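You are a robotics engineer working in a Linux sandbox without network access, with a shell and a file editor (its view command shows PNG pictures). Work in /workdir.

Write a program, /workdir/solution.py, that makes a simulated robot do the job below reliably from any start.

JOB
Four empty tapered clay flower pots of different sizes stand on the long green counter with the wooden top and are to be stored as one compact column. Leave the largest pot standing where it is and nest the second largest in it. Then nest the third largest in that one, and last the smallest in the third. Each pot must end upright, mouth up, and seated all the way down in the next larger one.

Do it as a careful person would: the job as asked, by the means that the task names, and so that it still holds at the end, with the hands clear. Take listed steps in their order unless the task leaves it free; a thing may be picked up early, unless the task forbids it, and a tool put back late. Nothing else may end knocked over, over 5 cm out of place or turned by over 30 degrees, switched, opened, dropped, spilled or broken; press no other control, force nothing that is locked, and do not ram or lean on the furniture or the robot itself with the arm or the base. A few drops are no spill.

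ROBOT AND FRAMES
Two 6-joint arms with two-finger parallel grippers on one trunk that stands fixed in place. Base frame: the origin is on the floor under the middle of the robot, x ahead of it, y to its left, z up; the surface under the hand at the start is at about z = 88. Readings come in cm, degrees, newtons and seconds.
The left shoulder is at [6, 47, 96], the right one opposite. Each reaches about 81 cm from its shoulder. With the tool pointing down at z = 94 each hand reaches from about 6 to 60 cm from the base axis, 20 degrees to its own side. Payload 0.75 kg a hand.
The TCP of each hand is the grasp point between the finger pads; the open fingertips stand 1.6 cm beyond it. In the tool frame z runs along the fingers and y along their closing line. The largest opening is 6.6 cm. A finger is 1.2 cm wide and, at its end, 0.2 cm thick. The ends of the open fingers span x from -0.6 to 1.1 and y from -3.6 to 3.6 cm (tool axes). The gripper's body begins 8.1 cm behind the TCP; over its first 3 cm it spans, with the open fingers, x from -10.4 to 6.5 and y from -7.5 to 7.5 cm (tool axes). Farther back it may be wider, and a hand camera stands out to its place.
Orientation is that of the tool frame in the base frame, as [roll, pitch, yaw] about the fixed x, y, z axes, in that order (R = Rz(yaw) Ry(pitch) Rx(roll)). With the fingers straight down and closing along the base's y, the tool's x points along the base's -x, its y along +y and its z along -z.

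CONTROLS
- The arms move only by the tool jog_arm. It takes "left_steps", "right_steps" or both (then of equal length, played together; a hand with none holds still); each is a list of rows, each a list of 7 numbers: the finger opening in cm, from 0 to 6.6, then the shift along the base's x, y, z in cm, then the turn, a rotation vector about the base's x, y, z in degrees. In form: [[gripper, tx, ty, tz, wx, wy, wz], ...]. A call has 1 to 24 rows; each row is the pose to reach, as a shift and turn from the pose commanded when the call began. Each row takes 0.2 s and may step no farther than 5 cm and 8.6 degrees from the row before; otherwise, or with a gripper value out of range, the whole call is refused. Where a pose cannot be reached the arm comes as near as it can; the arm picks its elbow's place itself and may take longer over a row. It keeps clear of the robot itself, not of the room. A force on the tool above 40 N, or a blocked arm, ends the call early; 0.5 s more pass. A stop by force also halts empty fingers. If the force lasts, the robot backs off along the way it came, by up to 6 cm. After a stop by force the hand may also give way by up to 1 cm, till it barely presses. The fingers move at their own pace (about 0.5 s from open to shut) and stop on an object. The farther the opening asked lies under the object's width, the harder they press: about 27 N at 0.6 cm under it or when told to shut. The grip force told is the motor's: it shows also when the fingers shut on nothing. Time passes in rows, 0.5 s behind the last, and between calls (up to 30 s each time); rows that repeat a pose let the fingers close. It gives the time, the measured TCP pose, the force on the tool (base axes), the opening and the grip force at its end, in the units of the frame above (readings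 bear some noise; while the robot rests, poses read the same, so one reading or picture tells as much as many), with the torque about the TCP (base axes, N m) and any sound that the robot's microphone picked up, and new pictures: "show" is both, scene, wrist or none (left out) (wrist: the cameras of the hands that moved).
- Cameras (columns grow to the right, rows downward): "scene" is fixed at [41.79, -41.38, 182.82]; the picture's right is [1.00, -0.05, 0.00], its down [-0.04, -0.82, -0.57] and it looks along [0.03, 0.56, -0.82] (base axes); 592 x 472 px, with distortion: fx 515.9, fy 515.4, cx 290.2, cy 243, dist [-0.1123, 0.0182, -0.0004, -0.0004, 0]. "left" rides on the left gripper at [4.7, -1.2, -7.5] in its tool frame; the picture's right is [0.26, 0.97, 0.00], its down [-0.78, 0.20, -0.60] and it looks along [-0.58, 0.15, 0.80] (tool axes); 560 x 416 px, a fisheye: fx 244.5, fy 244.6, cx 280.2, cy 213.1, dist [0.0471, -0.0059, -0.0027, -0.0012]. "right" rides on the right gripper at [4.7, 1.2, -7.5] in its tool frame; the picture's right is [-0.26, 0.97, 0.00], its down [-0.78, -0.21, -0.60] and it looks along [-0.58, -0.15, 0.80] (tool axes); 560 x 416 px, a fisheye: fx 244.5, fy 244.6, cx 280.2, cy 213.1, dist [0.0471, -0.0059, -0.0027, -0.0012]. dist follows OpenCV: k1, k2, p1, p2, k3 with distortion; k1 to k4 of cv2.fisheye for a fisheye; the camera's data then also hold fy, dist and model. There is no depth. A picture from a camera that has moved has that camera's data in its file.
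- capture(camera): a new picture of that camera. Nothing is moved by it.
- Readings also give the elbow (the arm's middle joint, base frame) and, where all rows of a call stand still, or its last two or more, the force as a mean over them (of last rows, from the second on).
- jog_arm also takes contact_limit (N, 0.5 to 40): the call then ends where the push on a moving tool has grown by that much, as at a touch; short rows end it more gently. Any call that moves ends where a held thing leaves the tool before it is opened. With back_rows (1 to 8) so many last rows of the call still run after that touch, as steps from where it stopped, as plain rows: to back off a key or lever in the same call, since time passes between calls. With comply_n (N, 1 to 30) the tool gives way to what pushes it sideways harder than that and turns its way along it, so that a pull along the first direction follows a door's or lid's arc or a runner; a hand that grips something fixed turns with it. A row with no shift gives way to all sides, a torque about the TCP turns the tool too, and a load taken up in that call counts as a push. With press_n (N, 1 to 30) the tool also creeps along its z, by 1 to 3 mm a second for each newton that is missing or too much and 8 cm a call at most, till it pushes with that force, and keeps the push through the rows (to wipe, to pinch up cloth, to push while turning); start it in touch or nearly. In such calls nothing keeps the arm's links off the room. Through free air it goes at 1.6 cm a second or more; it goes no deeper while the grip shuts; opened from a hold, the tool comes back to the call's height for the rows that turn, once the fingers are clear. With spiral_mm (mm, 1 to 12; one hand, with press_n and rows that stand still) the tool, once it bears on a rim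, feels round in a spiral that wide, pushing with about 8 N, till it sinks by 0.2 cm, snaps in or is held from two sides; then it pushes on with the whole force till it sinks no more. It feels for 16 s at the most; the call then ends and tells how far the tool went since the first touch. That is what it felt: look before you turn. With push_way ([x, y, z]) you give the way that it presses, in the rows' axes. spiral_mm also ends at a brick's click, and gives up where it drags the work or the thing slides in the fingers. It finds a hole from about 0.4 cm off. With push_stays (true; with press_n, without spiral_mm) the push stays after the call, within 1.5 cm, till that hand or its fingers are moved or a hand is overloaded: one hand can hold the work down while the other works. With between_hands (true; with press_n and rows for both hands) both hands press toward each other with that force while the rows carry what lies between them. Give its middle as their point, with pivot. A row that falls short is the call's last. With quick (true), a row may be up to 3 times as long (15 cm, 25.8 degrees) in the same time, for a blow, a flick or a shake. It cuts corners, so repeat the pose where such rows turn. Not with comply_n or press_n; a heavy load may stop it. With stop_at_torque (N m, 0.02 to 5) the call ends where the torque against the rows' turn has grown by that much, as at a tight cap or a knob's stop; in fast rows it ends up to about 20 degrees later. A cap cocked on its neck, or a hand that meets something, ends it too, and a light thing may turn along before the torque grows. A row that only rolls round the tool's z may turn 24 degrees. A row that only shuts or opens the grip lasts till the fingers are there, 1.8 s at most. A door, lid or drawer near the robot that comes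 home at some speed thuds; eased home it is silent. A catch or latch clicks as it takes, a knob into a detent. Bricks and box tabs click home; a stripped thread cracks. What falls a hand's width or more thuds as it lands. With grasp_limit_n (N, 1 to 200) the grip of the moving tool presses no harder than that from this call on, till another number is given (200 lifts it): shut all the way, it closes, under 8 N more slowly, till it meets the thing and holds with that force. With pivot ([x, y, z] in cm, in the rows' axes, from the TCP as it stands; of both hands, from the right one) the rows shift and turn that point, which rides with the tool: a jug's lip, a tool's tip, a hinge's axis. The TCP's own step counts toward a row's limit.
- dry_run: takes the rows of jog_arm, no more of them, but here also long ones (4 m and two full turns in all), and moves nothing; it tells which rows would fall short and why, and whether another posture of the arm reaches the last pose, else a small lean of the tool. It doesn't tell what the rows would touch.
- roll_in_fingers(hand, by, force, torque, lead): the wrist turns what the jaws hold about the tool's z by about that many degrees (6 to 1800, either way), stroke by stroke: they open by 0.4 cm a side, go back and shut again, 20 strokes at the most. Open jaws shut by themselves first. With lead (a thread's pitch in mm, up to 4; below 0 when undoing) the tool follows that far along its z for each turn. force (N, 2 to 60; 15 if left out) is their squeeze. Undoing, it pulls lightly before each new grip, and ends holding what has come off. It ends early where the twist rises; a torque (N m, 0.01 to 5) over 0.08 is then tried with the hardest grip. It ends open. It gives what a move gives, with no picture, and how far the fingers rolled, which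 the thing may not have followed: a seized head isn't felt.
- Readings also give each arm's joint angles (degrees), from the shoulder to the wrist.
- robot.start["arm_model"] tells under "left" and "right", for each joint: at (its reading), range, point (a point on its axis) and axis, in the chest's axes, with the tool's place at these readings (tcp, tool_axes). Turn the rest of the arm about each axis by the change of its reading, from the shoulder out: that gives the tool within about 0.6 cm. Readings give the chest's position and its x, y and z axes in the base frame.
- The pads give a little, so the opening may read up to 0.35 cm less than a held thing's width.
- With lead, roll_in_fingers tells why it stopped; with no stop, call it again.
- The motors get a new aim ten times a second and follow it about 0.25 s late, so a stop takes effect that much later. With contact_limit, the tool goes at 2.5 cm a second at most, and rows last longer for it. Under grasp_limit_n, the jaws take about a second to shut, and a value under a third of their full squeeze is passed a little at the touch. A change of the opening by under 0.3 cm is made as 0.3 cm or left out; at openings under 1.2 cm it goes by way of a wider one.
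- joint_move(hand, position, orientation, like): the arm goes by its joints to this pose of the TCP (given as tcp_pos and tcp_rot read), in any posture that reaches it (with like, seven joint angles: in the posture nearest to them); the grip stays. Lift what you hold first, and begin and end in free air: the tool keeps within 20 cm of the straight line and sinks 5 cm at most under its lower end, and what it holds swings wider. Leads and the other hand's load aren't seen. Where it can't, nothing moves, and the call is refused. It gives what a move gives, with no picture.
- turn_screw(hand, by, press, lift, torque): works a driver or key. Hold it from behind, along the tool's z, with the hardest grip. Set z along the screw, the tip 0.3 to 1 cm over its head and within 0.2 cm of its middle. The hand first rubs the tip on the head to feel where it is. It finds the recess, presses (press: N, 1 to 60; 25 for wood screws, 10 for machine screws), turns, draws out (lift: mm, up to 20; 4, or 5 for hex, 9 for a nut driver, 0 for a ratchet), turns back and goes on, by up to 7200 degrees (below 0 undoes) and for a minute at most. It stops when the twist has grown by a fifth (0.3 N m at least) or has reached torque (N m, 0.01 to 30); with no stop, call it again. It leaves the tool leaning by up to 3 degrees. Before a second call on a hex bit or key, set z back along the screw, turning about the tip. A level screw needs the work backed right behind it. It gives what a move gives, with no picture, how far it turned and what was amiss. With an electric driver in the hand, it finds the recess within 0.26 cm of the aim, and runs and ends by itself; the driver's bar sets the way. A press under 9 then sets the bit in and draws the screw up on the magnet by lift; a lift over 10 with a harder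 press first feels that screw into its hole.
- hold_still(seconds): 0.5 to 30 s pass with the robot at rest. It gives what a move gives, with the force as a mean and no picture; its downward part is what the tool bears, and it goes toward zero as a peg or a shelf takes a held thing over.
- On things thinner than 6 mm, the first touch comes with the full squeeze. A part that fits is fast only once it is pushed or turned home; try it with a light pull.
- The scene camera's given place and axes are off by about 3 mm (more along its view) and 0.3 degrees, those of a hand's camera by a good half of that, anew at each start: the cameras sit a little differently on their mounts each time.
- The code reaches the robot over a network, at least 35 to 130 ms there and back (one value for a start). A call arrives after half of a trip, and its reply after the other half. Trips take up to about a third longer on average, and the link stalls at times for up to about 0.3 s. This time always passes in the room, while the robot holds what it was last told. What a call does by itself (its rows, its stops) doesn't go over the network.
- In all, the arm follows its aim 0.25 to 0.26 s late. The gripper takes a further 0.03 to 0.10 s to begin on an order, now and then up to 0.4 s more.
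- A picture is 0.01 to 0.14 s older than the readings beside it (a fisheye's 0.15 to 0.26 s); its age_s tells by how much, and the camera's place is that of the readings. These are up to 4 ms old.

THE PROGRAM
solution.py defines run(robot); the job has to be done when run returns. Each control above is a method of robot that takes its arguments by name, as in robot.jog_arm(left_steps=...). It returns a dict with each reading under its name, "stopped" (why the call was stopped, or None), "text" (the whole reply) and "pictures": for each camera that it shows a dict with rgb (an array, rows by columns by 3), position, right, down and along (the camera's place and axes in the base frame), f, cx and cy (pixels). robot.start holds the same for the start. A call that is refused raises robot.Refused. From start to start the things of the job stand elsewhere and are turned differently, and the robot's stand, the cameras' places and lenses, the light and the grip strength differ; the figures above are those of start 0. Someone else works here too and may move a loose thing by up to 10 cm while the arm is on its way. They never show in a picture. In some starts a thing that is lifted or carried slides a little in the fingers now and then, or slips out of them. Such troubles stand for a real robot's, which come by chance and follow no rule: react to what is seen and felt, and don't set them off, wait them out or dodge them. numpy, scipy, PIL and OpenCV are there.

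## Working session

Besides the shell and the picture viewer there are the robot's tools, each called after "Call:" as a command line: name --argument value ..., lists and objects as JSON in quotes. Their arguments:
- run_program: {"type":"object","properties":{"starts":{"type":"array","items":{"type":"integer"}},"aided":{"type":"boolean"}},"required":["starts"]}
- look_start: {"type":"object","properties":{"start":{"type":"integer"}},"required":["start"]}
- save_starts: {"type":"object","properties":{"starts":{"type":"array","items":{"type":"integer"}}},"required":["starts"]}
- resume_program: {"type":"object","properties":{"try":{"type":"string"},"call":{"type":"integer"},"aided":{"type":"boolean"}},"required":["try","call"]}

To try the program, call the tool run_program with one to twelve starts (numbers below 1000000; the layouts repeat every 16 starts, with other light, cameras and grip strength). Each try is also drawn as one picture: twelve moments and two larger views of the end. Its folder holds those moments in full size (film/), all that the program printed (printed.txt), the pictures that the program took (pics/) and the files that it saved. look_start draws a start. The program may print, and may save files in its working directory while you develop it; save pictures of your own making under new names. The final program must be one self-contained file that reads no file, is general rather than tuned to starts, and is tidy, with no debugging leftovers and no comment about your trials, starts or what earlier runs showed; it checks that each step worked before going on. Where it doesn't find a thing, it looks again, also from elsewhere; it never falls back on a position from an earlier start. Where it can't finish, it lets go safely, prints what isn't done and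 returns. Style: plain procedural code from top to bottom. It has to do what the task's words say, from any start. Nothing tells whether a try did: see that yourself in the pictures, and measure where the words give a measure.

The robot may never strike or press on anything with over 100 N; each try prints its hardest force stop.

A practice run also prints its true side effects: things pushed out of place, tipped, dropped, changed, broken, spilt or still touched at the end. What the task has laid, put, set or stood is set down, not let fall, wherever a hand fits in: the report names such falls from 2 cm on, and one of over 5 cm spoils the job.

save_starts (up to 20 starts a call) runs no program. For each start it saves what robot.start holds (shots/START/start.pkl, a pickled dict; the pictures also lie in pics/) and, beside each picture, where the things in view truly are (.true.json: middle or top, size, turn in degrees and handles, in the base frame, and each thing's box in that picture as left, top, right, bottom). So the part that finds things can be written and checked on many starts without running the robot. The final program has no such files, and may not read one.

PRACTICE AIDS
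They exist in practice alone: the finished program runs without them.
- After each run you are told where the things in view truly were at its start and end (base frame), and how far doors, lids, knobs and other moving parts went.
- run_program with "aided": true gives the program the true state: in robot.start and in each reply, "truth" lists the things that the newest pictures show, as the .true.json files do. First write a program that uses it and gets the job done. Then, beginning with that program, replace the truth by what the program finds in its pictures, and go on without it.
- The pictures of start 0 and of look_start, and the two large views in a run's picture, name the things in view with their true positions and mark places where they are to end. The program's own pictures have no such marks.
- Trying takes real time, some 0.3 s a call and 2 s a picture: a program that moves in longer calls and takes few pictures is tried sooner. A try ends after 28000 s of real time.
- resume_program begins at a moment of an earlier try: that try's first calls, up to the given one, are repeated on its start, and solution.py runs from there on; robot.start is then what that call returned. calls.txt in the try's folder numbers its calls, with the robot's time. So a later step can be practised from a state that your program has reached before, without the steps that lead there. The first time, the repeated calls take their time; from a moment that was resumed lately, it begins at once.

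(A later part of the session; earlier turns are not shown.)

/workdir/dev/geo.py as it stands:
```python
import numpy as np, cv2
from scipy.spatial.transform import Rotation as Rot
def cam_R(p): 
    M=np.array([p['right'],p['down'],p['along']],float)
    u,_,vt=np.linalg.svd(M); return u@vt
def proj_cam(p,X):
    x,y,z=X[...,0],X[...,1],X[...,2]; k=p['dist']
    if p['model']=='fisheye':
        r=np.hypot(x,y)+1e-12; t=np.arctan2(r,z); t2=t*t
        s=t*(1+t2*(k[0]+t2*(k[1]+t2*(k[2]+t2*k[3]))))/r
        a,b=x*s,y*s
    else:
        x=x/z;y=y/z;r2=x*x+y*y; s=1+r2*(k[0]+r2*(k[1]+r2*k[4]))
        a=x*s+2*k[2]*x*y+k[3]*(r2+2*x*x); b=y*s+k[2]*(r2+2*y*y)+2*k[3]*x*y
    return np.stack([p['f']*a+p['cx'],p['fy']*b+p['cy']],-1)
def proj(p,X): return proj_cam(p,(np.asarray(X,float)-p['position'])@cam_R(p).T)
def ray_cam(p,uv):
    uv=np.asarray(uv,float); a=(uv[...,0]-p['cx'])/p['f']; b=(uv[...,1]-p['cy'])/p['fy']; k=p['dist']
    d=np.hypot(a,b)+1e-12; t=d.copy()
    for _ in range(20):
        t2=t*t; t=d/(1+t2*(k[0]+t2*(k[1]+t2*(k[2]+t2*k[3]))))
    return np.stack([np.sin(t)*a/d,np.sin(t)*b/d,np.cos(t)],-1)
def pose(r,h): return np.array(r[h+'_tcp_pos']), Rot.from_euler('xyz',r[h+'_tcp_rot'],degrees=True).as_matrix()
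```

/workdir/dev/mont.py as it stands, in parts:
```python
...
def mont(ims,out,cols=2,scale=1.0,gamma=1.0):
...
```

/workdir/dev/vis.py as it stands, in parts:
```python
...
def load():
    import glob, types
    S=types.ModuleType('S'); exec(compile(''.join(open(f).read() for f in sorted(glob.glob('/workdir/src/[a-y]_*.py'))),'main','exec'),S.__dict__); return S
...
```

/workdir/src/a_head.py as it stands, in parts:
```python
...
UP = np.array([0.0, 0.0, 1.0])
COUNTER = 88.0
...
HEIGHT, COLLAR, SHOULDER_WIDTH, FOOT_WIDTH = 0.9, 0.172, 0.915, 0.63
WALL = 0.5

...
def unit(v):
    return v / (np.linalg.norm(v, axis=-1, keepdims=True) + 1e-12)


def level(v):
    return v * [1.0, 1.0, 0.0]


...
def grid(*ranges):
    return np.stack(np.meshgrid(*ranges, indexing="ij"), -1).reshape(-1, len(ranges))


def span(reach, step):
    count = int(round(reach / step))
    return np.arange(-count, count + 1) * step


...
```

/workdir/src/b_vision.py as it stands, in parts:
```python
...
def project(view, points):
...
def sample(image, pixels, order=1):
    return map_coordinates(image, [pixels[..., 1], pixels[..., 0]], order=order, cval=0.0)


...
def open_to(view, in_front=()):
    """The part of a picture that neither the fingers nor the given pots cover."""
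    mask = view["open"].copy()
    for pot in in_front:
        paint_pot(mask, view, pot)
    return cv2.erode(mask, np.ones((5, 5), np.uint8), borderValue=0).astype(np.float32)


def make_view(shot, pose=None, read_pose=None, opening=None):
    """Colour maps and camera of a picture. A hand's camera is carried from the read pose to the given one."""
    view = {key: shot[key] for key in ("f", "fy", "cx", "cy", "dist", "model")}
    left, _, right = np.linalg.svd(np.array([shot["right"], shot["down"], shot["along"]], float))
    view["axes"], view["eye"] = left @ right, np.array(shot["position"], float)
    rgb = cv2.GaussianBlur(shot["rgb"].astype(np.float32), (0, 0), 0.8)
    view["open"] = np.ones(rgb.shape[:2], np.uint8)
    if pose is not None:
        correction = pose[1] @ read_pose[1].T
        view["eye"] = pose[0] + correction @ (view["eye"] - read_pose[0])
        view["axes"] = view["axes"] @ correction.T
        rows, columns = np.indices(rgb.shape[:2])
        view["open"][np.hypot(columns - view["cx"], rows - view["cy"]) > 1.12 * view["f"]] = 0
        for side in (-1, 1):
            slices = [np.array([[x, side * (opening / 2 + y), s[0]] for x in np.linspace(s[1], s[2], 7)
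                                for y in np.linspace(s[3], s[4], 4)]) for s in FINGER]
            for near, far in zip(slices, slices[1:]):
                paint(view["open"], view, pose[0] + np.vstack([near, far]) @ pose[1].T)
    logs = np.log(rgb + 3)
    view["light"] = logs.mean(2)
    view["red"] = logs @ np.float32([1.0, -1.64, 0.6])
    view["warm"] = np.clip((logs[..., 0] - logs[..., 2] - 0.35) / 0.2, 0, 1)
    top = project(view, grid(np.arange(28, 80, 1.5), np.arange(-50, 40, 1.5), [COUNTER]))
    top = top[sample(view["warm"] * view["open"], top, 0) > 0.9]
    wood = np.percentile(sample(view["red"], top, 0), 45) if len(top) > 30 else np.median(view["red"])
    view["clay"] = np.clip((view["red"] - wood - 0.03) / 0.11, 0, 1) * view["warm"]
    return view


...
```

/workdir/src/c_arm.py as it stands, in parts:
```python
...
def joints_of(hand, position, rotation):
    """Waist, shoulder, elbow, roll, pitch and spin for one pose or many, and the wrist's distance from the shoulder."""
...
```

```bash
cd /workdir/dev; cat > t_tr.py <<'E'
import pickle,sys,numpy as np
from geo import *; from mont import mont
az=np.radians(50); u=np.array([np.cos(az),np.sin(az),0]); v=np.cross([0,0,1],u); B=np.array([u,v,[0,0,1]])
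np.set_printoptions(suppress=True,precision=2,linewidth=200,floatmode='fixed',sign=' ')
SS=[0,2,3,4,5,6,7,9,10,13,15,26]
Ls=[pickle.load(open(f'../runs/007_start{s}/log.pkl','rb')) for s in SS]
for rows in zip(*[L[1] for L in Ls]):
    E=[]
    for tag,p,R,r in rows:
        mp,mR=pose(r,'right'); E.append(np.r_[B@(mp-p),B@Rot.from_matrix(mR@R.T).as_rotvec(degrees=True),B@r['right_contact_force']])
    E=np.array(E); print(f'{tag:11s}',E.mean(0)[:6],'sd',E.std(0)[:3],'F',E.mean(0)[6:].round().astype(int))
mont([L[0][0][0]['rgb'][:,:,::-1] for L in Ls[:8]]+[L[0][1][0]['rgb'][:,:,::-1] for L in Ls[:4]],'../tmp/a.png',4,0.75,0.7)
E
python t_tr.py
```

```text
look        [-0.06  0.01 -0.52  0.14  0.71  0.68] sd [ 0.17  0.09  0.32] F [-2  0 -4]
look        [-0.25 -0.01 -0.13 -0.12  0.42  0.15] sd [ 0.17  0.13  0.31] F [-2  0 -5]
45 back     [ 0.22  0.02  0.29  0.81  0.09 -0.73] sd [ 0.11  0.08  0.10] F [ 5  1  2]
45 out      [-0.03 -0.00 -0.10 -0.02 -0.07 -0.06] sd [ 0.13  0.09  0.10] F [ 4  0 -1]
45 stay     [-0.04 -0.05  0.01 -0.05  0.08 -0.15] sd [ 0.12  0.08  0.09] F [ 5  0  2]
45 down.3   [-0.16  0.02 -0.20  0.08  0.30  0.12] sd [ 0.07  0.07  0.15] F [-2  0 -4]
45 down3    [-0.08 -0.02 -0.16 -0.02  0.17 -0.01] sd [ 0.08  0.06  0.18] F [-3  0 -5]
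45 up.3     [ 0.20 -0.01  0.44  0.01 -0.60 -0.03] sd [ 0.08  0.10  0.19] F [ 7  0  3]
45 up3      [ 0.01  0.04  0.12 -0.02 -0.17 -0.01] sd [ 0.07  0.14  0.17] F [ 5  0  2]
45 left.3   [-0.09 -0.01 -0.36 -0.00  0.50  0.07] sd [ 0.13  0.09  0.24] F [ 2  0 -1]
45 right.3  [ 0.08  0.02  0.22  0.03 -0.33 -0.05] sd [ 0.19  0.09  0.28] F [ 4  0  1]
45 in.3     [-0.15 -0.01 -0.16 -0.02  0.21  0.02] sd [ 0.13  0.08  0.19] F [-1  0 -2]
45 out.3    [ 0.15  0.00  0.02  0.02  0.02 -0.03] sd [ 0.08  0.09  0.11] F [ 4  0  1]
45 in2      [-0.15 -0.02  0.13 -0.04 -0.20  0.07] sd [ 0.08  0.07  0.12] F [-2  0 -3]
58 back     [ 0.24  0.05 -0.71  0.07  0.53 -0.03] sd [ 0.11  0.08  0.18] F [ 1  0  0]
58 out      [-0.02 -0.07 -0.25 -0.05  0.13 -0.05] sd [ 0.05  0.12  0.29] F [ 6  0  2]
58 stay     [ 0.06  0.03 -0.06 -0.01 -0.13  0.03] sd [ 0.07  0.13  0.31] F [ 8  0  3]
58 down.3   [-0.05  0.01 -0.34  0.03  0.39  0.05] sd [ 0.07  0.11  0.32] F [-1  0 -2]
58 down3    [-0.05  0.01 -0.22 -0.03  0.20 -0.11] sd [ 0.07  0.16  0.24] F [ 2  0 -2]
58 up.3     [ 0.05 -0.01  0.30  0.03 -0.27  0.11] sd [ 0.07  0.15  0.27] F [ 13   0   3]
58 up3      [-0.01  0.00  0.36 -0.03 -0.26 -0.06] sd [ 0.09  0.11  0.32] F [-7  0 -3]
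58 left.3   [ 0.01  0.03 -0.28 -0.01  0.20 -0.01] sd [ 0.08  0.10  0.24] F [-4  0 -3]
58 right.3  [ 0.06 -0.05  0.16  0.03 -0.14  0.01] sd [ 0.07  0.09  0.45] F [ 2  0  0]
58 in.3     [-0.01  0.04 -0.58 -0.03  0.52  0.10] sd [ 0.09  0.08  0.37] F [-2  0 -4]
58 out.3    [-0.01 -0.04  0.65  0.08 -0.53 -0.11] sd [ 0.06  0.07  0.30] F [-2  0 -2]
58 in2      [ 0.02  0.03 -0.42 -0.04  0.30  0.10] sd [ 0.06  0.10  0.32] F [ 6  0 -1]
```

View /workdir/tmp/a.png

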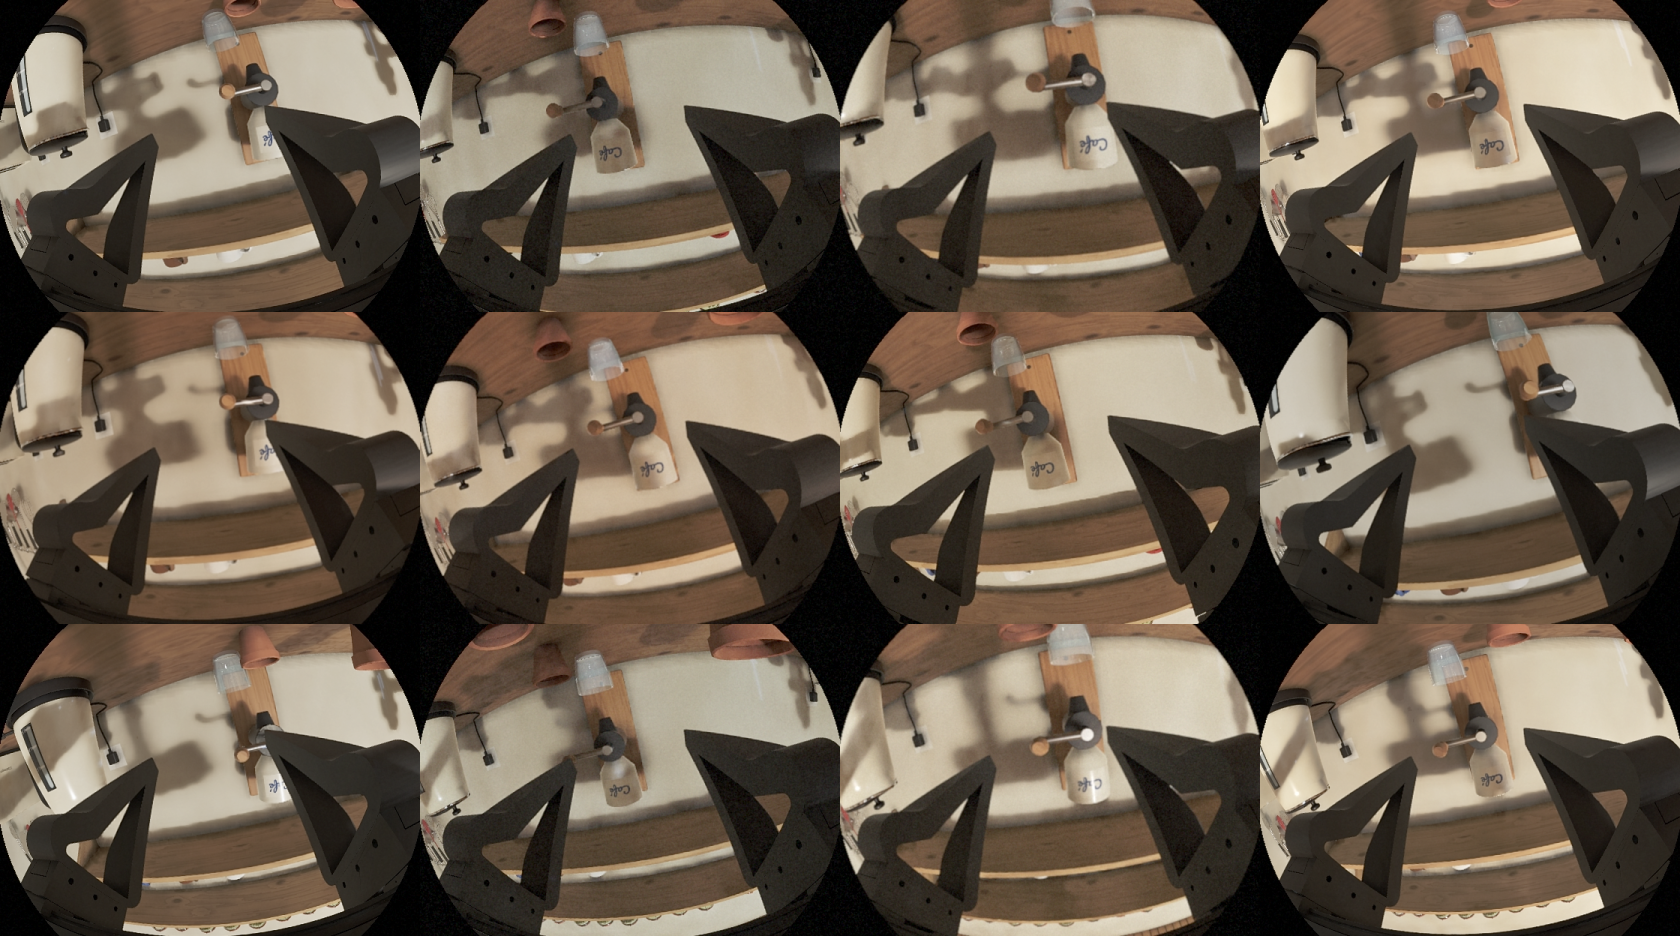

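```bash
cd /workdir/dev; cat > t_tr2.py <<'E'
import pickle,sys,numpy as np
from geo import *; from vis import S
SS=[0,2,3,4,5,6,7,9,10,13,15,26]
np.set_printoptions(suppress=True,precision=2,linewidth=200,floatmode='fixed',sign=' ')
rows=[]
for s in SS:
    T=pickle.load(open(f'../runs/007_start{s}/log.pkl','rb'))[1]
    prev=None; pe=np.zeros(6); pd=np.zeros(6)
    for tag,p,R,r in T:
        q=S.joints_of('right',*pose(r,'right'))[0]; g=S.joints_of('right',p,R)[0]
        if prev is not None: rows.append((s,g-prev,q-g,pd))
        if prev is not None: pd=g-prev
        prev=q
D=np.array([r[1] for r in rows]); E=np.array([r[2] for r in rows]); P=np.array([r[3] for r in rows]); SI=np.array([r[0] for r in rows])
for j in range(6):
    o=f'j{j}'
    for lo,hi in ((0,.05),(.05,.15),(.15,.4),(.4,1),(1,4),(4,99)):
        for sg in (1,-1):
            m=(D[:,j]*sg>lo)&(D[:,j]*sg<=hi)
            o+=f' | {sg*hi}: {np.mean(E[m,j]*sg):.2f}±{np.std(E[m,j]):.2f}' if m.sum()>2 else ' | -'
    print(o)
for j in (1,2):
    print(j,[round(float(np.mean((E[:,j]*np.sign(D[:,j]))[(SI==s)&(abs(D[:,j])>.15)])),2) for s in SS])
E
python t_tr2.py
```

```text
j0 | 0.05: 0.04±0.09 | -0.05: 0.04±0.07 | 0.15: 0.07±0.10 | -0.15: 0.10±0.10 | 0.4: 0.05±0.16 | -0.4: 0.08±0.15 | 1: -0.02±0.17 | -1: 0.08±0.11 | - | - | 99: -0.07±0.24 | -
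j1 | 0.05: -0.02±0.06 | -0.05: -0.02±0.04 | 0.15: 0.01±0.16 | -0.15: -0.02±0.09 | 0.4: 0.08±0.28 | -0.4: -0.01±0.25 | 1: -0.00±0.30 | -1: 0.11±0.30 | 4: -0.36±0.51 | -4: -0.17±0.43 | 99: 0.21±0.48 | -99: -0.03±0.37
j2 | - | - | 0.15: 0.19±0.36 | -0.15: 0.08±0.33 | 0.4: 0.32±0.34 | -0.4: 0.16±0.32 | 1: 0.54±0.21 | -1: 0.41±0.43 | 4: 0.38±0.38 | -4: 0.38±0.41 | 99: 0.37±0.33 | -99: 0.17±0.66
j3 | 0.05: 0.03±0.13 | -0.05: 0.03±0.16 | 0.15: 0.08±0.18 | -0.15: 0.09±0.18 | 0.4: 0.17±0.20 | -0.4: 0.14±0.22 | 1: 0.24±0.21 | -1: 0.16±0.23 | - | - | 99: 0.58±0.21 | -99: 0.03±0.26
j4 | 0.05: -0.12±0.12 | -0.05: 0.03±0.05 | 0.15: 0.12±0.28 | -0.15: 0.03±0.23 | 0.4: 0.11±0.31 | -0.4: 0.19±0.36 | 1: 0.11±0.36 | -1: 0.12±0.27 | 4: -0.01±0.48 | -4: 0.17±0.35 | 99: 0.27±0.43 | -99: 0.19±0.28
j5 | 0.05: 0.06±0.17 | -0.05: 0.01±0.19 | 0.15: 0.10±0.24 | -0.15: 0.18±0.19 | 0.4: 0.17±0.28 | -0.4: 0.12±0.27 | 1: 0.23±0.31 | -1: 0.19±0.28 | - | - | 99: -0.28±0.27 | -
1 [0.19, -0.05, -0.06, 0.03, -0.08, -0.1, 0.06, 0.06, 0.04, -0.03, 0.15, 0.03]
2 [0.34, 0.37, 0.45, 0.27, 0.4, 0.39, 0.32, 0.34, 0.14, 0.21, 0.39, 0.34]
```

```bash
cd /workdir; sed -i 's/^PLAY = .*/PLAY = np.array([0.13, 1.1, 0.38, 0.05, 0.2, 0.08])/' src/a_head.py
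python - <<'E'
p='/workdir/src/b_vision.py'; s=open(p).read()
s=s.replace('''    view["warm"] = np.clip((logs[..., 0] - logs[..., 2] - 0.35) / 0.2, 0, 1)
''','''    view["tint"] = logs[..., 0] - logs[..., 2]
    view["warm"] = np.clip((view["tint"] - 0.35) / 0.2, 0, 1)
''')
open(p,'w').write(s)
E
cat > src/b_w_mill.py <<'E'


# ---------------------------------------------------------------- the coffee mill and its glass

def contrast(view, colour, full, high, low, places):
    """How much a colour map is higher at some points of a thing than at others, for many places of it: at best 1.

    A place is x, y and the slope by which the camera's view is off.
    """
    mask, values = open_to(view), []
    for offsets in (high, low):
        points = offsets + level(places)[:, None]
        points[..., 2] += places[:, 2:] * (points[..., 0] - view["eye"][0])
        pixels = project(view, points)
        values.append((sample(view[colour], pixels, 0), sample(mask, pixels, 0)))
    usable = values[0][1] * values[1][1]
    return (np.tanh((values[0][0] - values[1][0]) / full) * usable).sum(1) / (0.6 * usable.sum(1) + 0.4 * len(high))


def find_mill(view):
    """The places of the wall mill and of the glass under it, by the mill's dark body, its board and the wall's foot."""
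    def rate(places, slack):
        spokes = np.array([[0, np.cos(phase), np.sin(phase)] for phase in np.arange(12) * np.pi / 6])
        hub, heights = np.array([-2.0, 0.0, CRANK_HEIGHT]), [93, 97, 101, 104, 115, 121, 127]
        along = np.arange(-20, 21, 4.0)
        return (contrast(view, "light", 0.5, hub + (3.7 + slack) * spokes, hub + (3.7 - slack) * spokes, places)
                + contrast(view, "tint", 0.25, grid([12], [slack - 5.5, 5.5 - slack], heights),
                           grid([14], [-slack - 5.5, 5.5 + slack], heights), places)
                + contrast(view, "tint", 0.25, grid([14 - 2.5 * slack], along, [COUNTER]),
                           grid([14], along, [COUNTER + slack]), places)) / 3

    places = grid(np.arange(60, 90, 2.0), np.arange(-55, 5, 1.0), span(0.12, 0.02))
    places = places[np.argmax(rate(places, 1.2))] + grid(span(6, 0.5), span(2.4, 0.3), span(0.04, 0.005))
    scores = rate(places, 0.6)
    mill = places[np.argmax(scores)]
    sides = unit(np.cross(UP, mill - view["eye"])) * np.array([[-1], [1], [-1], [1], [-1], [1]])
    toward = unit(level(view["eye"] - mill))
    spokes = np.vstack([sides, unit(toward + 0.6 * sides[:2]), toward])
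    heights = COUNTER + np.array([1, 1, 3, 3, 5, 5, 0, 0, 0])[:, None] * UP
    widths = 3.0 + 0.1 * (heights[:, 2:] - COUNTER)
    slack = np.array([0.8] * 6 + [1.6] * 3)[:, None]
    places = mill + grid(np.arange(-8, 10, 0.5), span(12, 0.5), [0])
    glass = places[np.argmax(contrast(view, "tint", 0.3, heights + (widths + slack) * spokes, heights + (widths - slack) * spokes, places))]
    return level(mill), level(glass), scores.max()
E
sed -i 's/^WALL = 0.5/WALL = 0.5\nCRANK_HEIGHT = 109.5/' src/a_head.py
cd dev; cat > t_mill.py <<'E'
import pickle,sys,time,numpy as np
from geo import *; from vis import S
np.set_printoptions(suppress=True,precision=1,linewidth=200,floatmode='fixed',sign=' ')
TP={0:(74.7,-15),2:(74.7,-30),3:(69.7,-20),4:(74.7,-25),5:(74.7,-15),6:(74.7,-25),7:(74.7,-30),9:(69.7,-10),10:(79.7,-10),13:(69.7,-40),15:(69.7,-30),26:(79.7,-10)}
for s in TP:
    L=pickle.load(open(f'../runs/007_start{s}/log.pkl','rb'))[0]; o=f'{s:2d}'
    for p,r,T in L:
        t=time.time(); P=pose(r,'right'); v=S.make_view(p,P,P,6.6); m,g,sc=S.find_mill(v)
        G=[x['centre'] for x in T if 'glass' in x['name'] and 'centre' in x]
        o+=f" | mill err {m[:2]-TP[s]} {sc:.2f} glass err {g[:2]-G[0][:2] if G else g[:2]} rel {np.array(G[0][:2])-TP[s] if G else ''} {time.time()-t:.1f}s"
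    print(o)
E
python t_mill.py
```

```text
 0 | mill err [ 0.3 -1.3] 0.54 glass err [  5.3  14.6] rel [ 3.5 -4.9] 0.2s | mill err [ 9.8 -0.7] 0.44 glass err [14.3 -6.8] rel [ 3.5 -4.9] 0.1s
 2 | mill err [-4.7 -2.1] 0.50 glass err [-12.1   1.4] rel [ 1.4  0.0] 0.1s | mill err [ 8.8 -4.0] 0.52 glass err [ 1.4  7.5] rel [ 1.4  0.0] 0.1s
 3 | mill err [-3.7  0.7] 0.45 glass err [ 5.2  0.2] rel [ 0.1  0.0] 0.2s | mill err [-8.7 -9.1] 0.43 glass err [-10.8 -21.1] rel [ 0.1  0.0] 0.2s
 4 | mill err [-5.7  1.3] 0.59 glass err [-4.2 -6.3] rel [ 3.5 -3.9] 0.1s | mill err [-6.7 -0.3] 0.50 glass err [-6.7  8.1] rel [ 3.5 -3.9] 0.1s
 5 | mill err [13.8 -1.0] 0.38 glass err [  2.8  14.8] rel [ 3.5 -3.8] 0.1s | mill err [ -4.7 -19.7] 0.37 glass err [-10.2 -12.4] rel [ 3.5 -3.8] 0.1s
 6 | mill err [-2.2 -0.7] 0.53 glass err [-12.2   2.5] rel [ 3.5 -4.2] 0.1s | mill err [ 9.3 -1.3] 0.46 glass err [ 3.8 -3.6] rel [ 3.5 -4.2] 0.1s
 7 | mill err [-5.7  0.1] 0.58 glass err [-17.2  15.2] rel [ 3.5 -3.1] 0.1s | mill err [-6.7  0.2] 0.63 glass err [-17.7  11.8] rel [ 3.5 -3.1] 0.1s
 9 | mill err [-0.7 -1.0] 0.50 glass err [ 2.8  9.0] rel [ 3.5 -4.5] 0.1s | mill err [ 3.3  1.2] 0.53 glass err [-8.2  4.2] rel [ 3.5 -4.5] 0.1s
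10 | mill err [-2.2 -2.9] 0.49 glass err [74.5 -6.9] rel  0.1s | mill err [-6.7 -4.2] 0.45 glass err [-5.2  6.6] rel [ 3.5 -4.8] 0.2s
13 | mill err [ 9.8 -1.3] 0.55 glass err [ 7.9  5.2] rel [-0.6  0.0] 0.1s | mill err [12.8 -1.4] 0.47 glass err [15.4 -3.9] rel [-0.6  0.0] 0.2s
15 | mill err [-0.2 -0.4] 0.62 glass err [-5.8 11.6] rel [ 0.1  0.0] 0.2s | mill err [ 0.8 -2.0] 0.44 glass err [-7.3 10.0] rel [ 0.1  0.0] 0.2s
26 | mill err [-2.7 -3.6] 0.48 glass err [76.0 -3.1] rel  0.1s | mill err [ 9.8 -2.7] 0.39 glass err [-1.7  8.6] rel [ 3.5 -4.8] 0.2s
```

```bash
cd /workdir/dev; cat > t_mill2.py <<'E'
import pickle,sys,time,numpy as np,cv2
from geo import *; from vis import S; from mont import mont
TP={0:(74.7,-15),2:(74.7,-30),3:(69.7,-20),4:(74.7,-25),5:(74.7,-15),6:(74.7,-25),7:(74.7,-30),9:(69.7,-10),10:(79.7,-10),13:(69.7,-40),15:(69.7,-30),26:(79.7,-10)}
o=[];o2=[]
for s,k in ((2,0),(4,0),(3,1),(6,1)):
    p,r,T=pickle.load(open(f'../runs/007_start{s}/log.pkl','rb'))[0][k]
    P=pose(r,'right'); v=S.make_view(p,P,P,6.6); m=np.r_[TP[s],0]
    sp=np.array([[0,np.cos(a),np.sin(a)] for a in np.arange(24)*np.pi/12])
    X=np.vstack([[-2,0,109.5]+3.7*sp,S.grid([12],[-5.5,5.5],np.arange(91,132,2)),S.grid([14],np.arange(-20,21,2),[88])])+m
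    sc=2.4
    im=cv2.resize((255*(p['rgb'][:,:,::-1]/255.)**.7).astype(np.uint8),None,fx=sc,fy=sc,interpolation=cv2.INTER_CUBIC)
    for q in (S.project(v,X)+.5)*sc-.5: cv2.circle(im,tuple(np.round(q).astype(int)),2,(0,255,0),-1)
    c=int(S.project(v,m+[0,0,109.5])[0]*sc)
    o.append(im[:620,c-210:c+210])
    t=cv2.applyColorMap(np.clip(v['tint']*220,0,255).astype(np.uint8),cv2.COLORMAP_JET)
    o2.append(cv2.resize(t,None,fx=sc,fy=sc)[:620,c-210:c+210])
mont(o+o2,'../tmp/a.png',4)
E
python t_mill2.py
```

```text
(no output)
```

View /workdir/tmp/a.png

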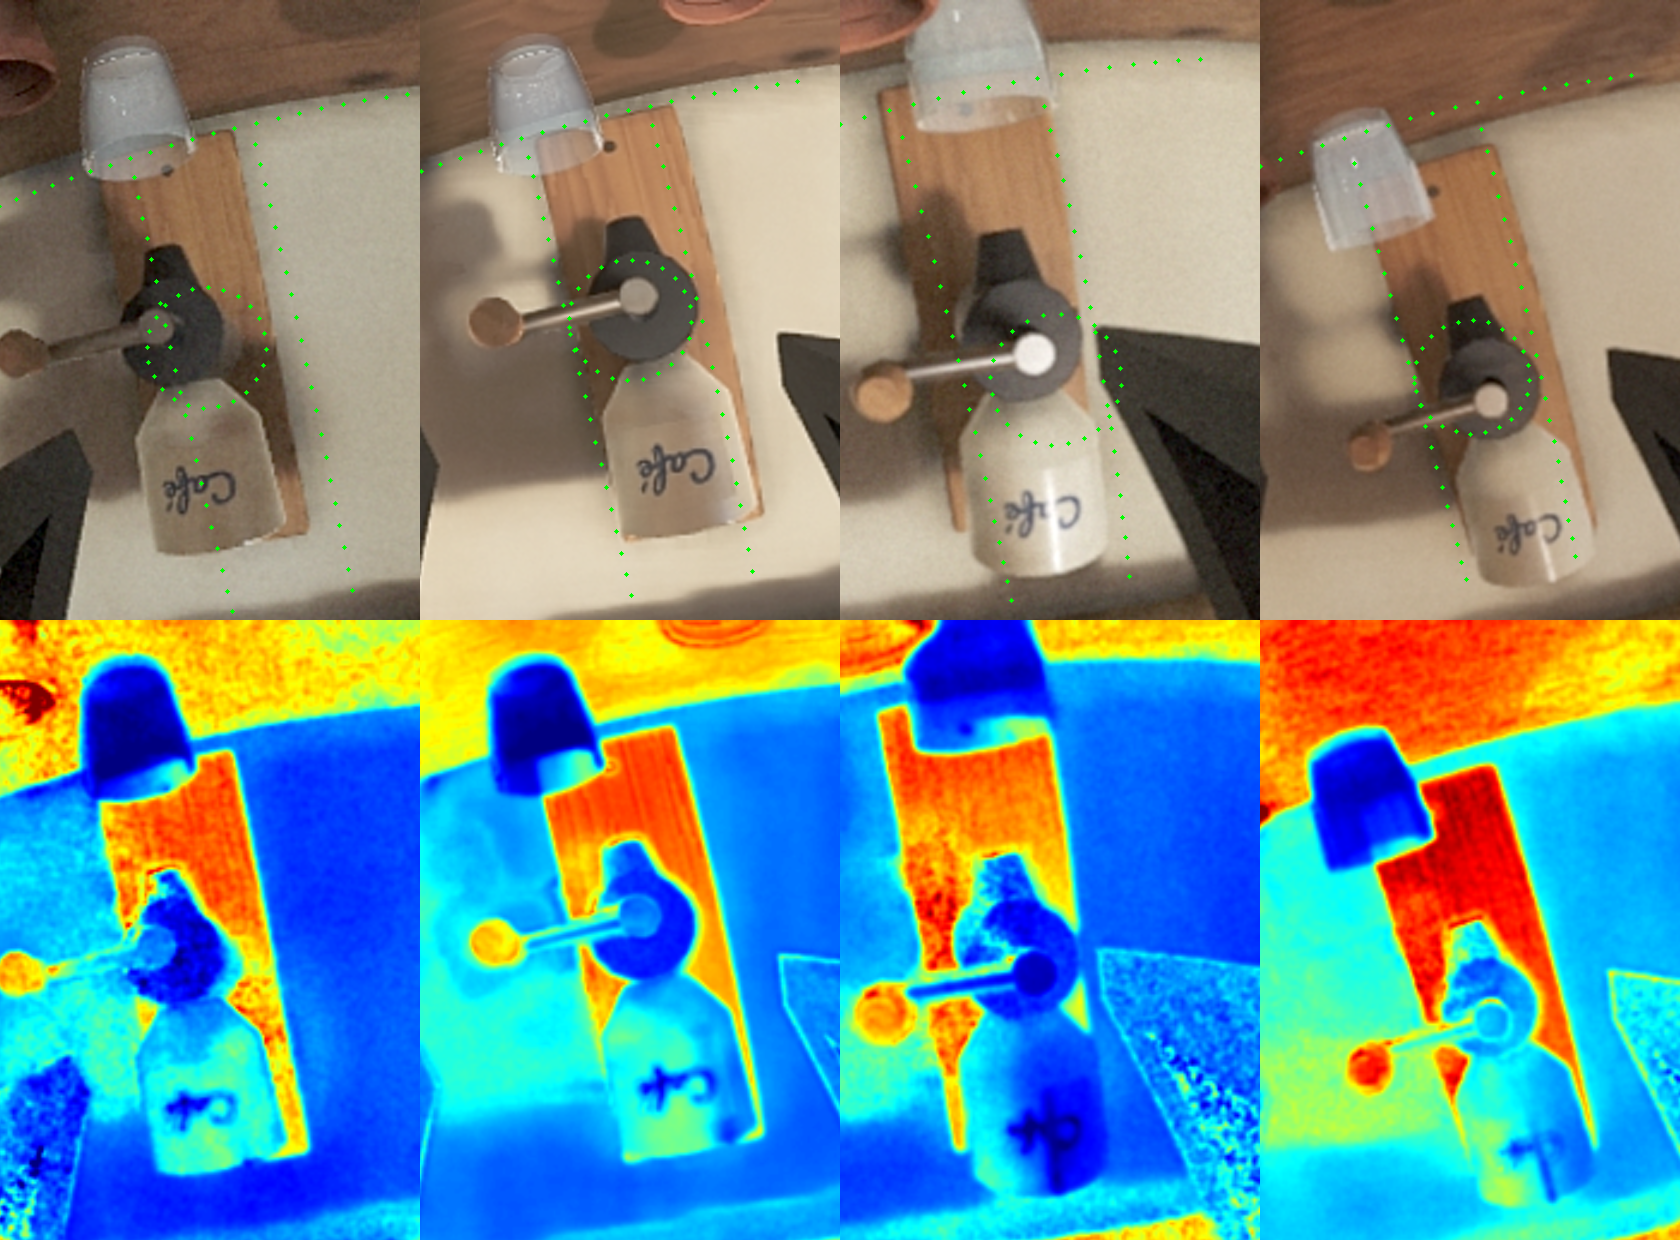

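```bash
cd /workdir/dev; cat > t_mill3.py <<'E'
import pickle,sys,time,numpy as np,cv2
from geo import *; from vis import S; from mont import mont
np.set_printoptions(suppress=True,precision=2,linewidth=200)
TP={0:(74.7,-15),2:(74.7,-30),3:(69.7,-20),4:(74.7,-25),5:(74.7,-15),6:(74.7,-25),7:(74.7,-30),9:(69.7,-10),10:(79.7,-10),13:(69.7,-40),15:(69.7,-30),26:(79.7,-10)}
V=[]
for s in TP:
    for p,r,T in pickle.load(open(f'../runs/007_start{s}/log.pkl','rb'))[0]:
        P=pose(r,'right'); v=S.make_view(p,P,P,6.6); v['mask']=S.open_to(v); V.append((s,v,p))
def con(v,col,full,hi,lo,pl):
    val=[]
    for off in (hi,lo):
        X=off+S.level(pl[:,:3])[:,None]; X=X+np.cross(np.radians(pl[:,None,2:]),X-v['eye']); px=S.project(v,X)
        val.append((S.sample(v[col],px),S.sample(v['mask'],px,0)))
    u=val[0][1]*val[1][1]
    return (np.tanh((val[0][0]-val[1][0])/full)*u).sum(1)/(.6*u.sum(1)+.4*len(hi))
sp=np.array([[0,np.cos(a),np.sin(a)] for a in np.arange(12)*np.pi/6])
d=dict(bx=12.5,bw=6.3,bz=89.5,wx=14.3,dx=-2.,dr=3.2,kx=-9.,ky=-7.8,kr=1.3,hx=-4.5,hr=1.0)
def rate(v,pl,sl,d):
    H=[92,95,98,101,104,107,110,113]; al=np.arange(-20,21,4.); hub=np.array([d['dx'],0,109.5]); k=np.array([d['kx'],d['ky'],109.5]); h=np.array([d['hx'],0,109.5])
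    return np.array([con(v,'light',.7,hub+(d['dr']+sl*.7)*sp,hub+(d['dr']-sl*.7)*sp,pl),
     con(v,'tint',.4,S.grid([d['bx']],[sl-d['bw'],d['bw']-sl],H),S.grid([d['bx']],[-sl-d['bw'],d['bw']+sl],H),pl),
     .5*con(v,'tint',.4,S.grid([d['bx']],np.arange(-5,6,2),[d['bz']+sl]),S.grid([d['bx']],np.arange(-5,6,2),[d['bz']-sl]),pl),
     con(v,'tint',.4,S.grid([d['wx']],al,[88-sl]),S.grid([d['wx']],al,[88+sl]),pl),
     con(v,'tint',.4,k+(d['kr']-sl*.6)*sp,k+(d['kr']+sl*.6)*sp,pl),
     .5*con(v,'light',.7,h+(d['hr']-sl*.6)*sp,h+(d['hr']+sl*.6)*sp,pl)])
rng=np.random.default_rng(0)
W=[np.r_[TP[s],0,0,0] for s,v,p in V]
def fitrot(scheds):
    for i,(s,v,p) in enumerate(V):
        for sl,sg in scheds:
            pl=W[i]+rng.normal(size=(700,5))*[0.05*sg,0.05*sg,sg,sg,sg]; pl[0]=W[i]; pl[:,:2]=np.clip(pl[:,:2],np.array(TP[s])-.4,np.array(TP[s])+.4); W[i]=pl[np.argmax(rate(v,pl,sl,d).sum(0))]
fitrot([(1.4,3),(1.2,1.5),(.9,.8)])
for it,sl in enumerate((.8,.6,.4,.3,.3)):
    for key in d:
        c=d[key]+S.span(.6,.1)*(2 if key.endswith('x') else 1)
        sc=[sum(rate(v,W[i][None],sl,{**d,key:x}).sum() for i,(s,v,p) in enumerate(V)) for x in c]
        d[key]=round(float(c[np.argmax(sc)]),2)
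    fitrot([(sl,.5),(sl,.2)]); print(d,max(sc)/len(V))
for i,(s,v,p) in enumerate(V): print(s,W[i][2:],rate(v,W[i][None],.5,d)[:,0])
E
time python t_mill3.py
```

```text
{'bx': 13.5, 'bw': 6.4, 'bz': 90.0, 'wx': 13.3, 'dx': -2.0, 'dr': 3.3, 'kx': -7.8, 'ky': -7.6, 'kr': 1.4, 'hx': -4.7, 'hr': 1.0} 2.4752903
{'bx': 13.5, 'bw': 6.4, 'bz': 90.0, 'wx': 13.7, 'dx': -1.6, 'dr': 3.3, 'kx': -7.4, 'ky': -7.6, 'kr': 1.4, 'hx': -4.7, 'hr': 1.0} 2.3619413
{'bx': 13.5, 'bw': 6.4, 'bz': 90.1, 'wx': 13.9, 'dx': -1.2, 'dr': 3.3, 'kx': -7.4, 'ky': -7.5, 'kr': 1.4, 'hx': -4.9, 'hr': 1.0} 2.1029925
{'bx': 13.3, 'bw': 6.4, 'bz': 90.2, 'wx': 14.1, 'dx': -1.0, 'dr': 3.3, 'kx': -7.4, 'ky': -7.5, 'kr': 1.4, 'hx': -4.9, 'hr': 1.0} 1.911522
{'bx': 13.3, 'bw': 6.4, 'bz': 90.2, 'wx': 14.3, 'dx': -1.0, 'dr': 3.3, 'kx': -7.4, 'ky': -7.5, 'kr': 1.4, 'hx': -4.9, 'hr': 1.0} 1.9437231
0 [-1.55 -0.39 -1.17] [0.3  0.58 0.33 0.54 0.47 0.43]
0 [-1.69 -1.89  0.04] [-0.14  0.68  0.03  0.47  0.41  0.  ]
2 [ 1.92  1.84 -3.68] [0.49 0.65 0.29 0.57 0.61 0.37]
2 [ 2.73  0.76 -4.41] [0.34 0.64 0.17 0.45 0.   0.4 ]
3 [ 5.25  2.18 -0.22] [0.43 0.66 0.29 0.57 0.69 0.41]
3 [ 4.03  4.27 -1.62] [0.18 0.63 0.17 0.59 0.53 0.44]
4 [0.55 1.34 1.36] [0.33 0.75 0.33 0.56 0.64 0.41]
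4 [ 0.2   3.23 -0.07] [0.18 0.72 0.27 0.48 0.57 0.44]
5 [ 3.12  1.11 -1.71] [0.25 0.56 0.33 0.6  0.49 0.42]
5 [ 1.96  1.03 -2.04] [-0.01  0.64  0.24  0.55  0.41  0.  ]
6 [-3.24 -1.31  0.04] [0.41 0.74 0.31 0.6  0.59 0.41]
6 [-3.47 -2.14  1.03] [0.31 0.72 0.25 0.61 0.48 0.41]
7 [ 0.34  0.71 -0.58] [0.28 0.67 0.32 0.57 0.58 0.39]
7 [ 0.32  0.89 -0.51] [0.1  0.67 0.28 0.68 0.36 0.44]
9 [-2.59 -1.45  0.59] [0.22 0.53 0.31 0.56 0.06 0.32]
9 [-1.87 -1.7   1.9 ] [0.04 0.55 0.22 0.79 0.   0.  ]
10 [ 1.55  1.95 -2.26] [0.29 0.56 0.32 0.58 0.29 0.39]
10 [ 3.46  3.04 -2.95] [ 0.15  0.6  -0.1   0.16  0.27  0.3 ]
13 [ 0.06  0.05 -0.6 ] [0.45 0.52 0.38 0.52 0.54 0.15]
13 [ 0.57 -0.45  0.36] [0.22 0.58 0.31 0.44 0.4  0.  ]
15 [ 1.56  2.27 -1.45] [0.55 0.65 0.29 0.53 0.6  0.35]
15 [ 1.79  2.52 -3.07] [0.37 0.59 0.18 0.23 0.   0.36]
26 [ 2.1   1.58 -2.22] [0.36 0.52 0.27 0.55 0.25 0.36]
26 [ 2.16 -1.35 -3.38] [0.26 0.62 0.01 0.14 0.26 0.  ]
real	0m20.214s
user	0m20.322s
sys	0m0.076s
```

```bash
cd /workdir; cat > src/b_w_mill.py <<'E'


# ---------------------------------------------------------------- the coffee mill and its glass

def contrast(view, colour, full, high, low, places):
    """How much a colour map is higher at some points of a thing than at others, for many places of it: at best 1.

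    A place is x, y and the turn (a rotation vector) by which the camera's view is off.
    """
    mask, values = open_to(view), []
    for offsets in (high, low):
        points = offsets + level(places[:, :3])[:, None]
        pixels = project(view, points + np.cross(np.radians(places[:, None, 2:]), points - view["eye"]))
        values.append((sample(view[colour], pixels), sample(mask, pixels, 0)))
    usable = values[0][1] * values[1][1]
    return (np.tanh((values[0][0] - values[1][0]) / full) * usable).sum(1) / (0.6 * usable.sum(1) + 0.4 * len(high))


def score_mill(view, places, slack):
    """Match the edges of the mill's dark body, bright hub, wooden knob and board, and the foot of the wall."""
    def disc(x, y, radius):
        return [x, y, CRANK_HEIGHT] + radius * np.array([[0, np.cos(a), np.sin(a)] for a in np.arange(12) * np.pi / 6])

    def board(grow):
        return np.vstack([grid([13.3], [-6.4 - grow, 6.4 + grow], np.arange(92, 114, 3.0)), grid([13.3], span(4, 2), [90.2 - grow])])

    def wall(rise):
        return grid([14.3], span(20, 4), [COUNTER + rise])

    near = 0.6 * slack
    return (contrast(view, "light", 0.7, disc(-1, 0, 3.3 + near), disc(-1, 0, 3.3 - near), places)
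            + contrast(view, "light", 0.7, disc(-4.9, 0, 1 - near), disc(-4.9, 0, 1 + near), places) / 2
            + contrast(view, "tint", 0.4, disc(-7.4, -7.5, 1.4 - near), disc(-7.4, -7.5, 1.4 + near), places)
            + contrast(view, "tint", 0.4, board(-slack), board(slack), places) * 1.5
            + contrast(view, "tint", 0.4, wall(-slack), wall(slack), places)) / 5


def find_mill(view):
    """The place of the wall mill, with the turn by which the view is off, and how well it matches."""
    places = grid(np.arange(62, 90, 4.0), np.arange(-55, 5, 1.2), [0], span(6, 1.5), [0])
    scores = score_mill(view, places, 1.5)
    dice = np.random.default_rng(0)
    for slack, spread in ((1.3, 1.0), (1.1, 0.8), (0.9, 0.5), (0.7, 0.35), (0.6, 0.25), (0.5, 0.15), (0.4, 0.1), (0.4, 0.05)):
        best = places[np.argsort(-scores)[:12]]
        steps = spread * dice.normal(size=(1800, 5)) * [3, 0.8, 2.5, 1.2, 3]
        steps[:, 1] -= np.radians(steps[:, 4]) * (best[0, 0] - view["eye"][0])
        steps[:, 1] += steps[:, 0] * (best[0, 1] - view["eye"][1]) / (best[0, 0] - view["eye"][0])
        places = np.vstack([best, np.tile(best, (150, 1)) + steps])
        scores = score_mill(view, places, slack) - 0.0005 * np.sum(places[:, 2:] ** 2, 1)
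    return places[np.argmax(scores)], scores.max()


def find_glass(view, mill):
    """The place under the mill where a glass dulls the wood's colour."""
    toward = unit(level(view["eye"] - mill[:3]))
    sides = np.cross(UP, toward) * np.array([[-1], [1]] * 3)
    spokes = np.vstack([sides, unit(toward + 0.6 * sides[:2]), toward])
    rise = np.array([1, 1, 3, 3, 5, 5, 0, 0, 0])[:, None]
    middles, radii, slack = (COUNTER + rise) * UP, 2.9 + 0.11 * rise, np.where(rise > 0, 0.6, 1.2)
    places = mill + grid(span(9, 0.5), span(10, 0.5), [0], [0], [0])
    scores = contrast(view, "tint", 0.5, middles + (radii + slack) * spokes, middles + (radii - slack) * spokes, places)
    return places[np.argmax(scores)], scores.max()
E
cd dev; cat > t_mill.py <<'E'
import pickle,sys,time,numpy as np
from geo import *; from vis import S
np.set_printoptions(suppress=True,precision=1,linewidth=200,floatmode='fixed',sign=' ')
TP={0:(74.7,-15),2:(74.7,-30),3:(69.7,-20),4:(74.7,-25),5:(74.7,-15),6:(74.7,-25),7:(74.7,-30),9:(69.7,-10),10:(79.7,-10),13:(69.7,-40),15:(69.7,-30),26:(79.7,-10)}
for s in TP:
    L=pickle.load(open(f'../runs/007_start{s}/log.pkl','rb'))[0]; o=f'{s:2d}'
    for p,r,T in L:
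        t=time.time(); P=pose(r,'right'); v=S.make_view(p,P,P,6.6); m,sc=S.find_mill(v); g,gs=S.find_glass(v,m)
        G=[x['centre'] for x in T if 'glass' in x['name'] and 'centre' in x]
        o+=f" | mill {m[:2]-TP[s]} {m[2:]} {sc:.2f} glass {g[:2]-(G[0][:2] if G else (83.2,-14.8))} {gs:.2f} {time.time()-t:.1f}s"
    print(o)
E
python t_mill.py
```

```text
 0 | mill [ 0.9  0.1] [-1.7 -0.1 -1.0] 0.51 glass [ 0.9 -0.0] 0.79 0.3s | mill [ 9.5  0.5] [-0.7  0.5  1.6] 0.27 glass [ 5.0 -1.1] 0.65 0.3s
 2 | mill [ 0.6  0.0] [ 1.7  2.0 -3.7] 0.56 glass [ 0.7  0.0] 0.82 0.3s | mill [ 1.6 -0.7] [ 1.3  0.7 -3.6] 0.41 glass [ 0.7 -0.7] 0.68 0.3s
 3 | mill [-0.3  0.3] [ 5.0  2.2 -0.5] 0.55 glass [ 1.1  0.3] 0.36 0.3s | mill [-0.2 -0.4] [ 3.7  4.1 -0.8] 0.48 glass [-1.3  0.1] 0.48 0.3s
 4 | mill [-0.5  0.1] [ 0.7  1.2  1.4] 0.57 glass [ 0.0 -0.0] 0.82 0.3s | mill [ 0.1 -0.2] [ 0.3  3.2 -0.0] 0.50 glass [-0.9 -0.3] 0.70 0.3s
 5 | mill [ 0.9 -0.1] [ 3.1  1.3 -1.0] 0.49 glass [ 1.4  0.2] 0.72 0.3s | mill [ 8.3  0.2] [ 3.2  3.2 -0.1] 0.34 glass [ 4.3 -1.0] 0.53 0.3s
 6 | mill [ 0.3  0.2] [-3.0 -1.3 -0.1] 0.57 glass [ 0.3 -0.1] 0.83 0.3s | mill [ 0.6  0.3] [-3.3 -2.1  0.5] 0.53 glass [ 0.1  0.5] 0.77 0.3s
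 7 | mill [-0.7  0.3] [ 0.4  0.5 -0.8] 0.54 glass [-0.2 -0.1] 0.77 0.3s | mill [ 0.0  0.3] [ 0.1  0.8 -1.3] 0.49 glass [ 0.0  0.4] 0.61 0.3s
 9 | mill [-0.7 -2.0] [-1.8 -1.7  2.4] 0.42 glass [-0.7 -1.5] 0.63 0.3s | mill [ 20.2   5.4] [-2.1  3.0  3.6] 0.28 glass [ 20.7   5.4] 0.29 0.3s
10 | mill [-0.1 -0.7] [ 1.8  1.9 -1.5] 0.49 glass [ 0.9 -0.4] 0.49 0.3s | mill [-6.0 -2.6] [ 2.5  0.1 -0.9] 0.28 glass [-7.0 -7.8] 0.28 0.3s
13 | mill [-0.5  1.7] [ 0.2 -0.5 -1.9] 0.50 glass [ 0.6  0.7] 0.79 0.3s | mill [-0.3 -0.7] [ 0.3 -0.2  1.1] 0.39 glass [ 2.3 -1.7] 0.63 0.3s
15 | mill [-0.2 -0.1] [ 1.7  2.1 -1.2] 0.55 glass [ 0.2 -0.6] 0.66 0.3s | mill [ 0.7 -1.0] [ 0.5  2.5 -2.2] 0.33 glass [ 0.1 -1.0] 0.79 0.3s
26 | mill [ 0.3 -1.0] [ 2.0  1.5 -1.3] 0.43 glass [ 1.8 -0.2] 0.36 0.3s | mill [ 4.9 -1.4] [ 1.6  2.4 -1.0] 0.28 glass [ 5.9 -6.6] 0.24 0.3s
```

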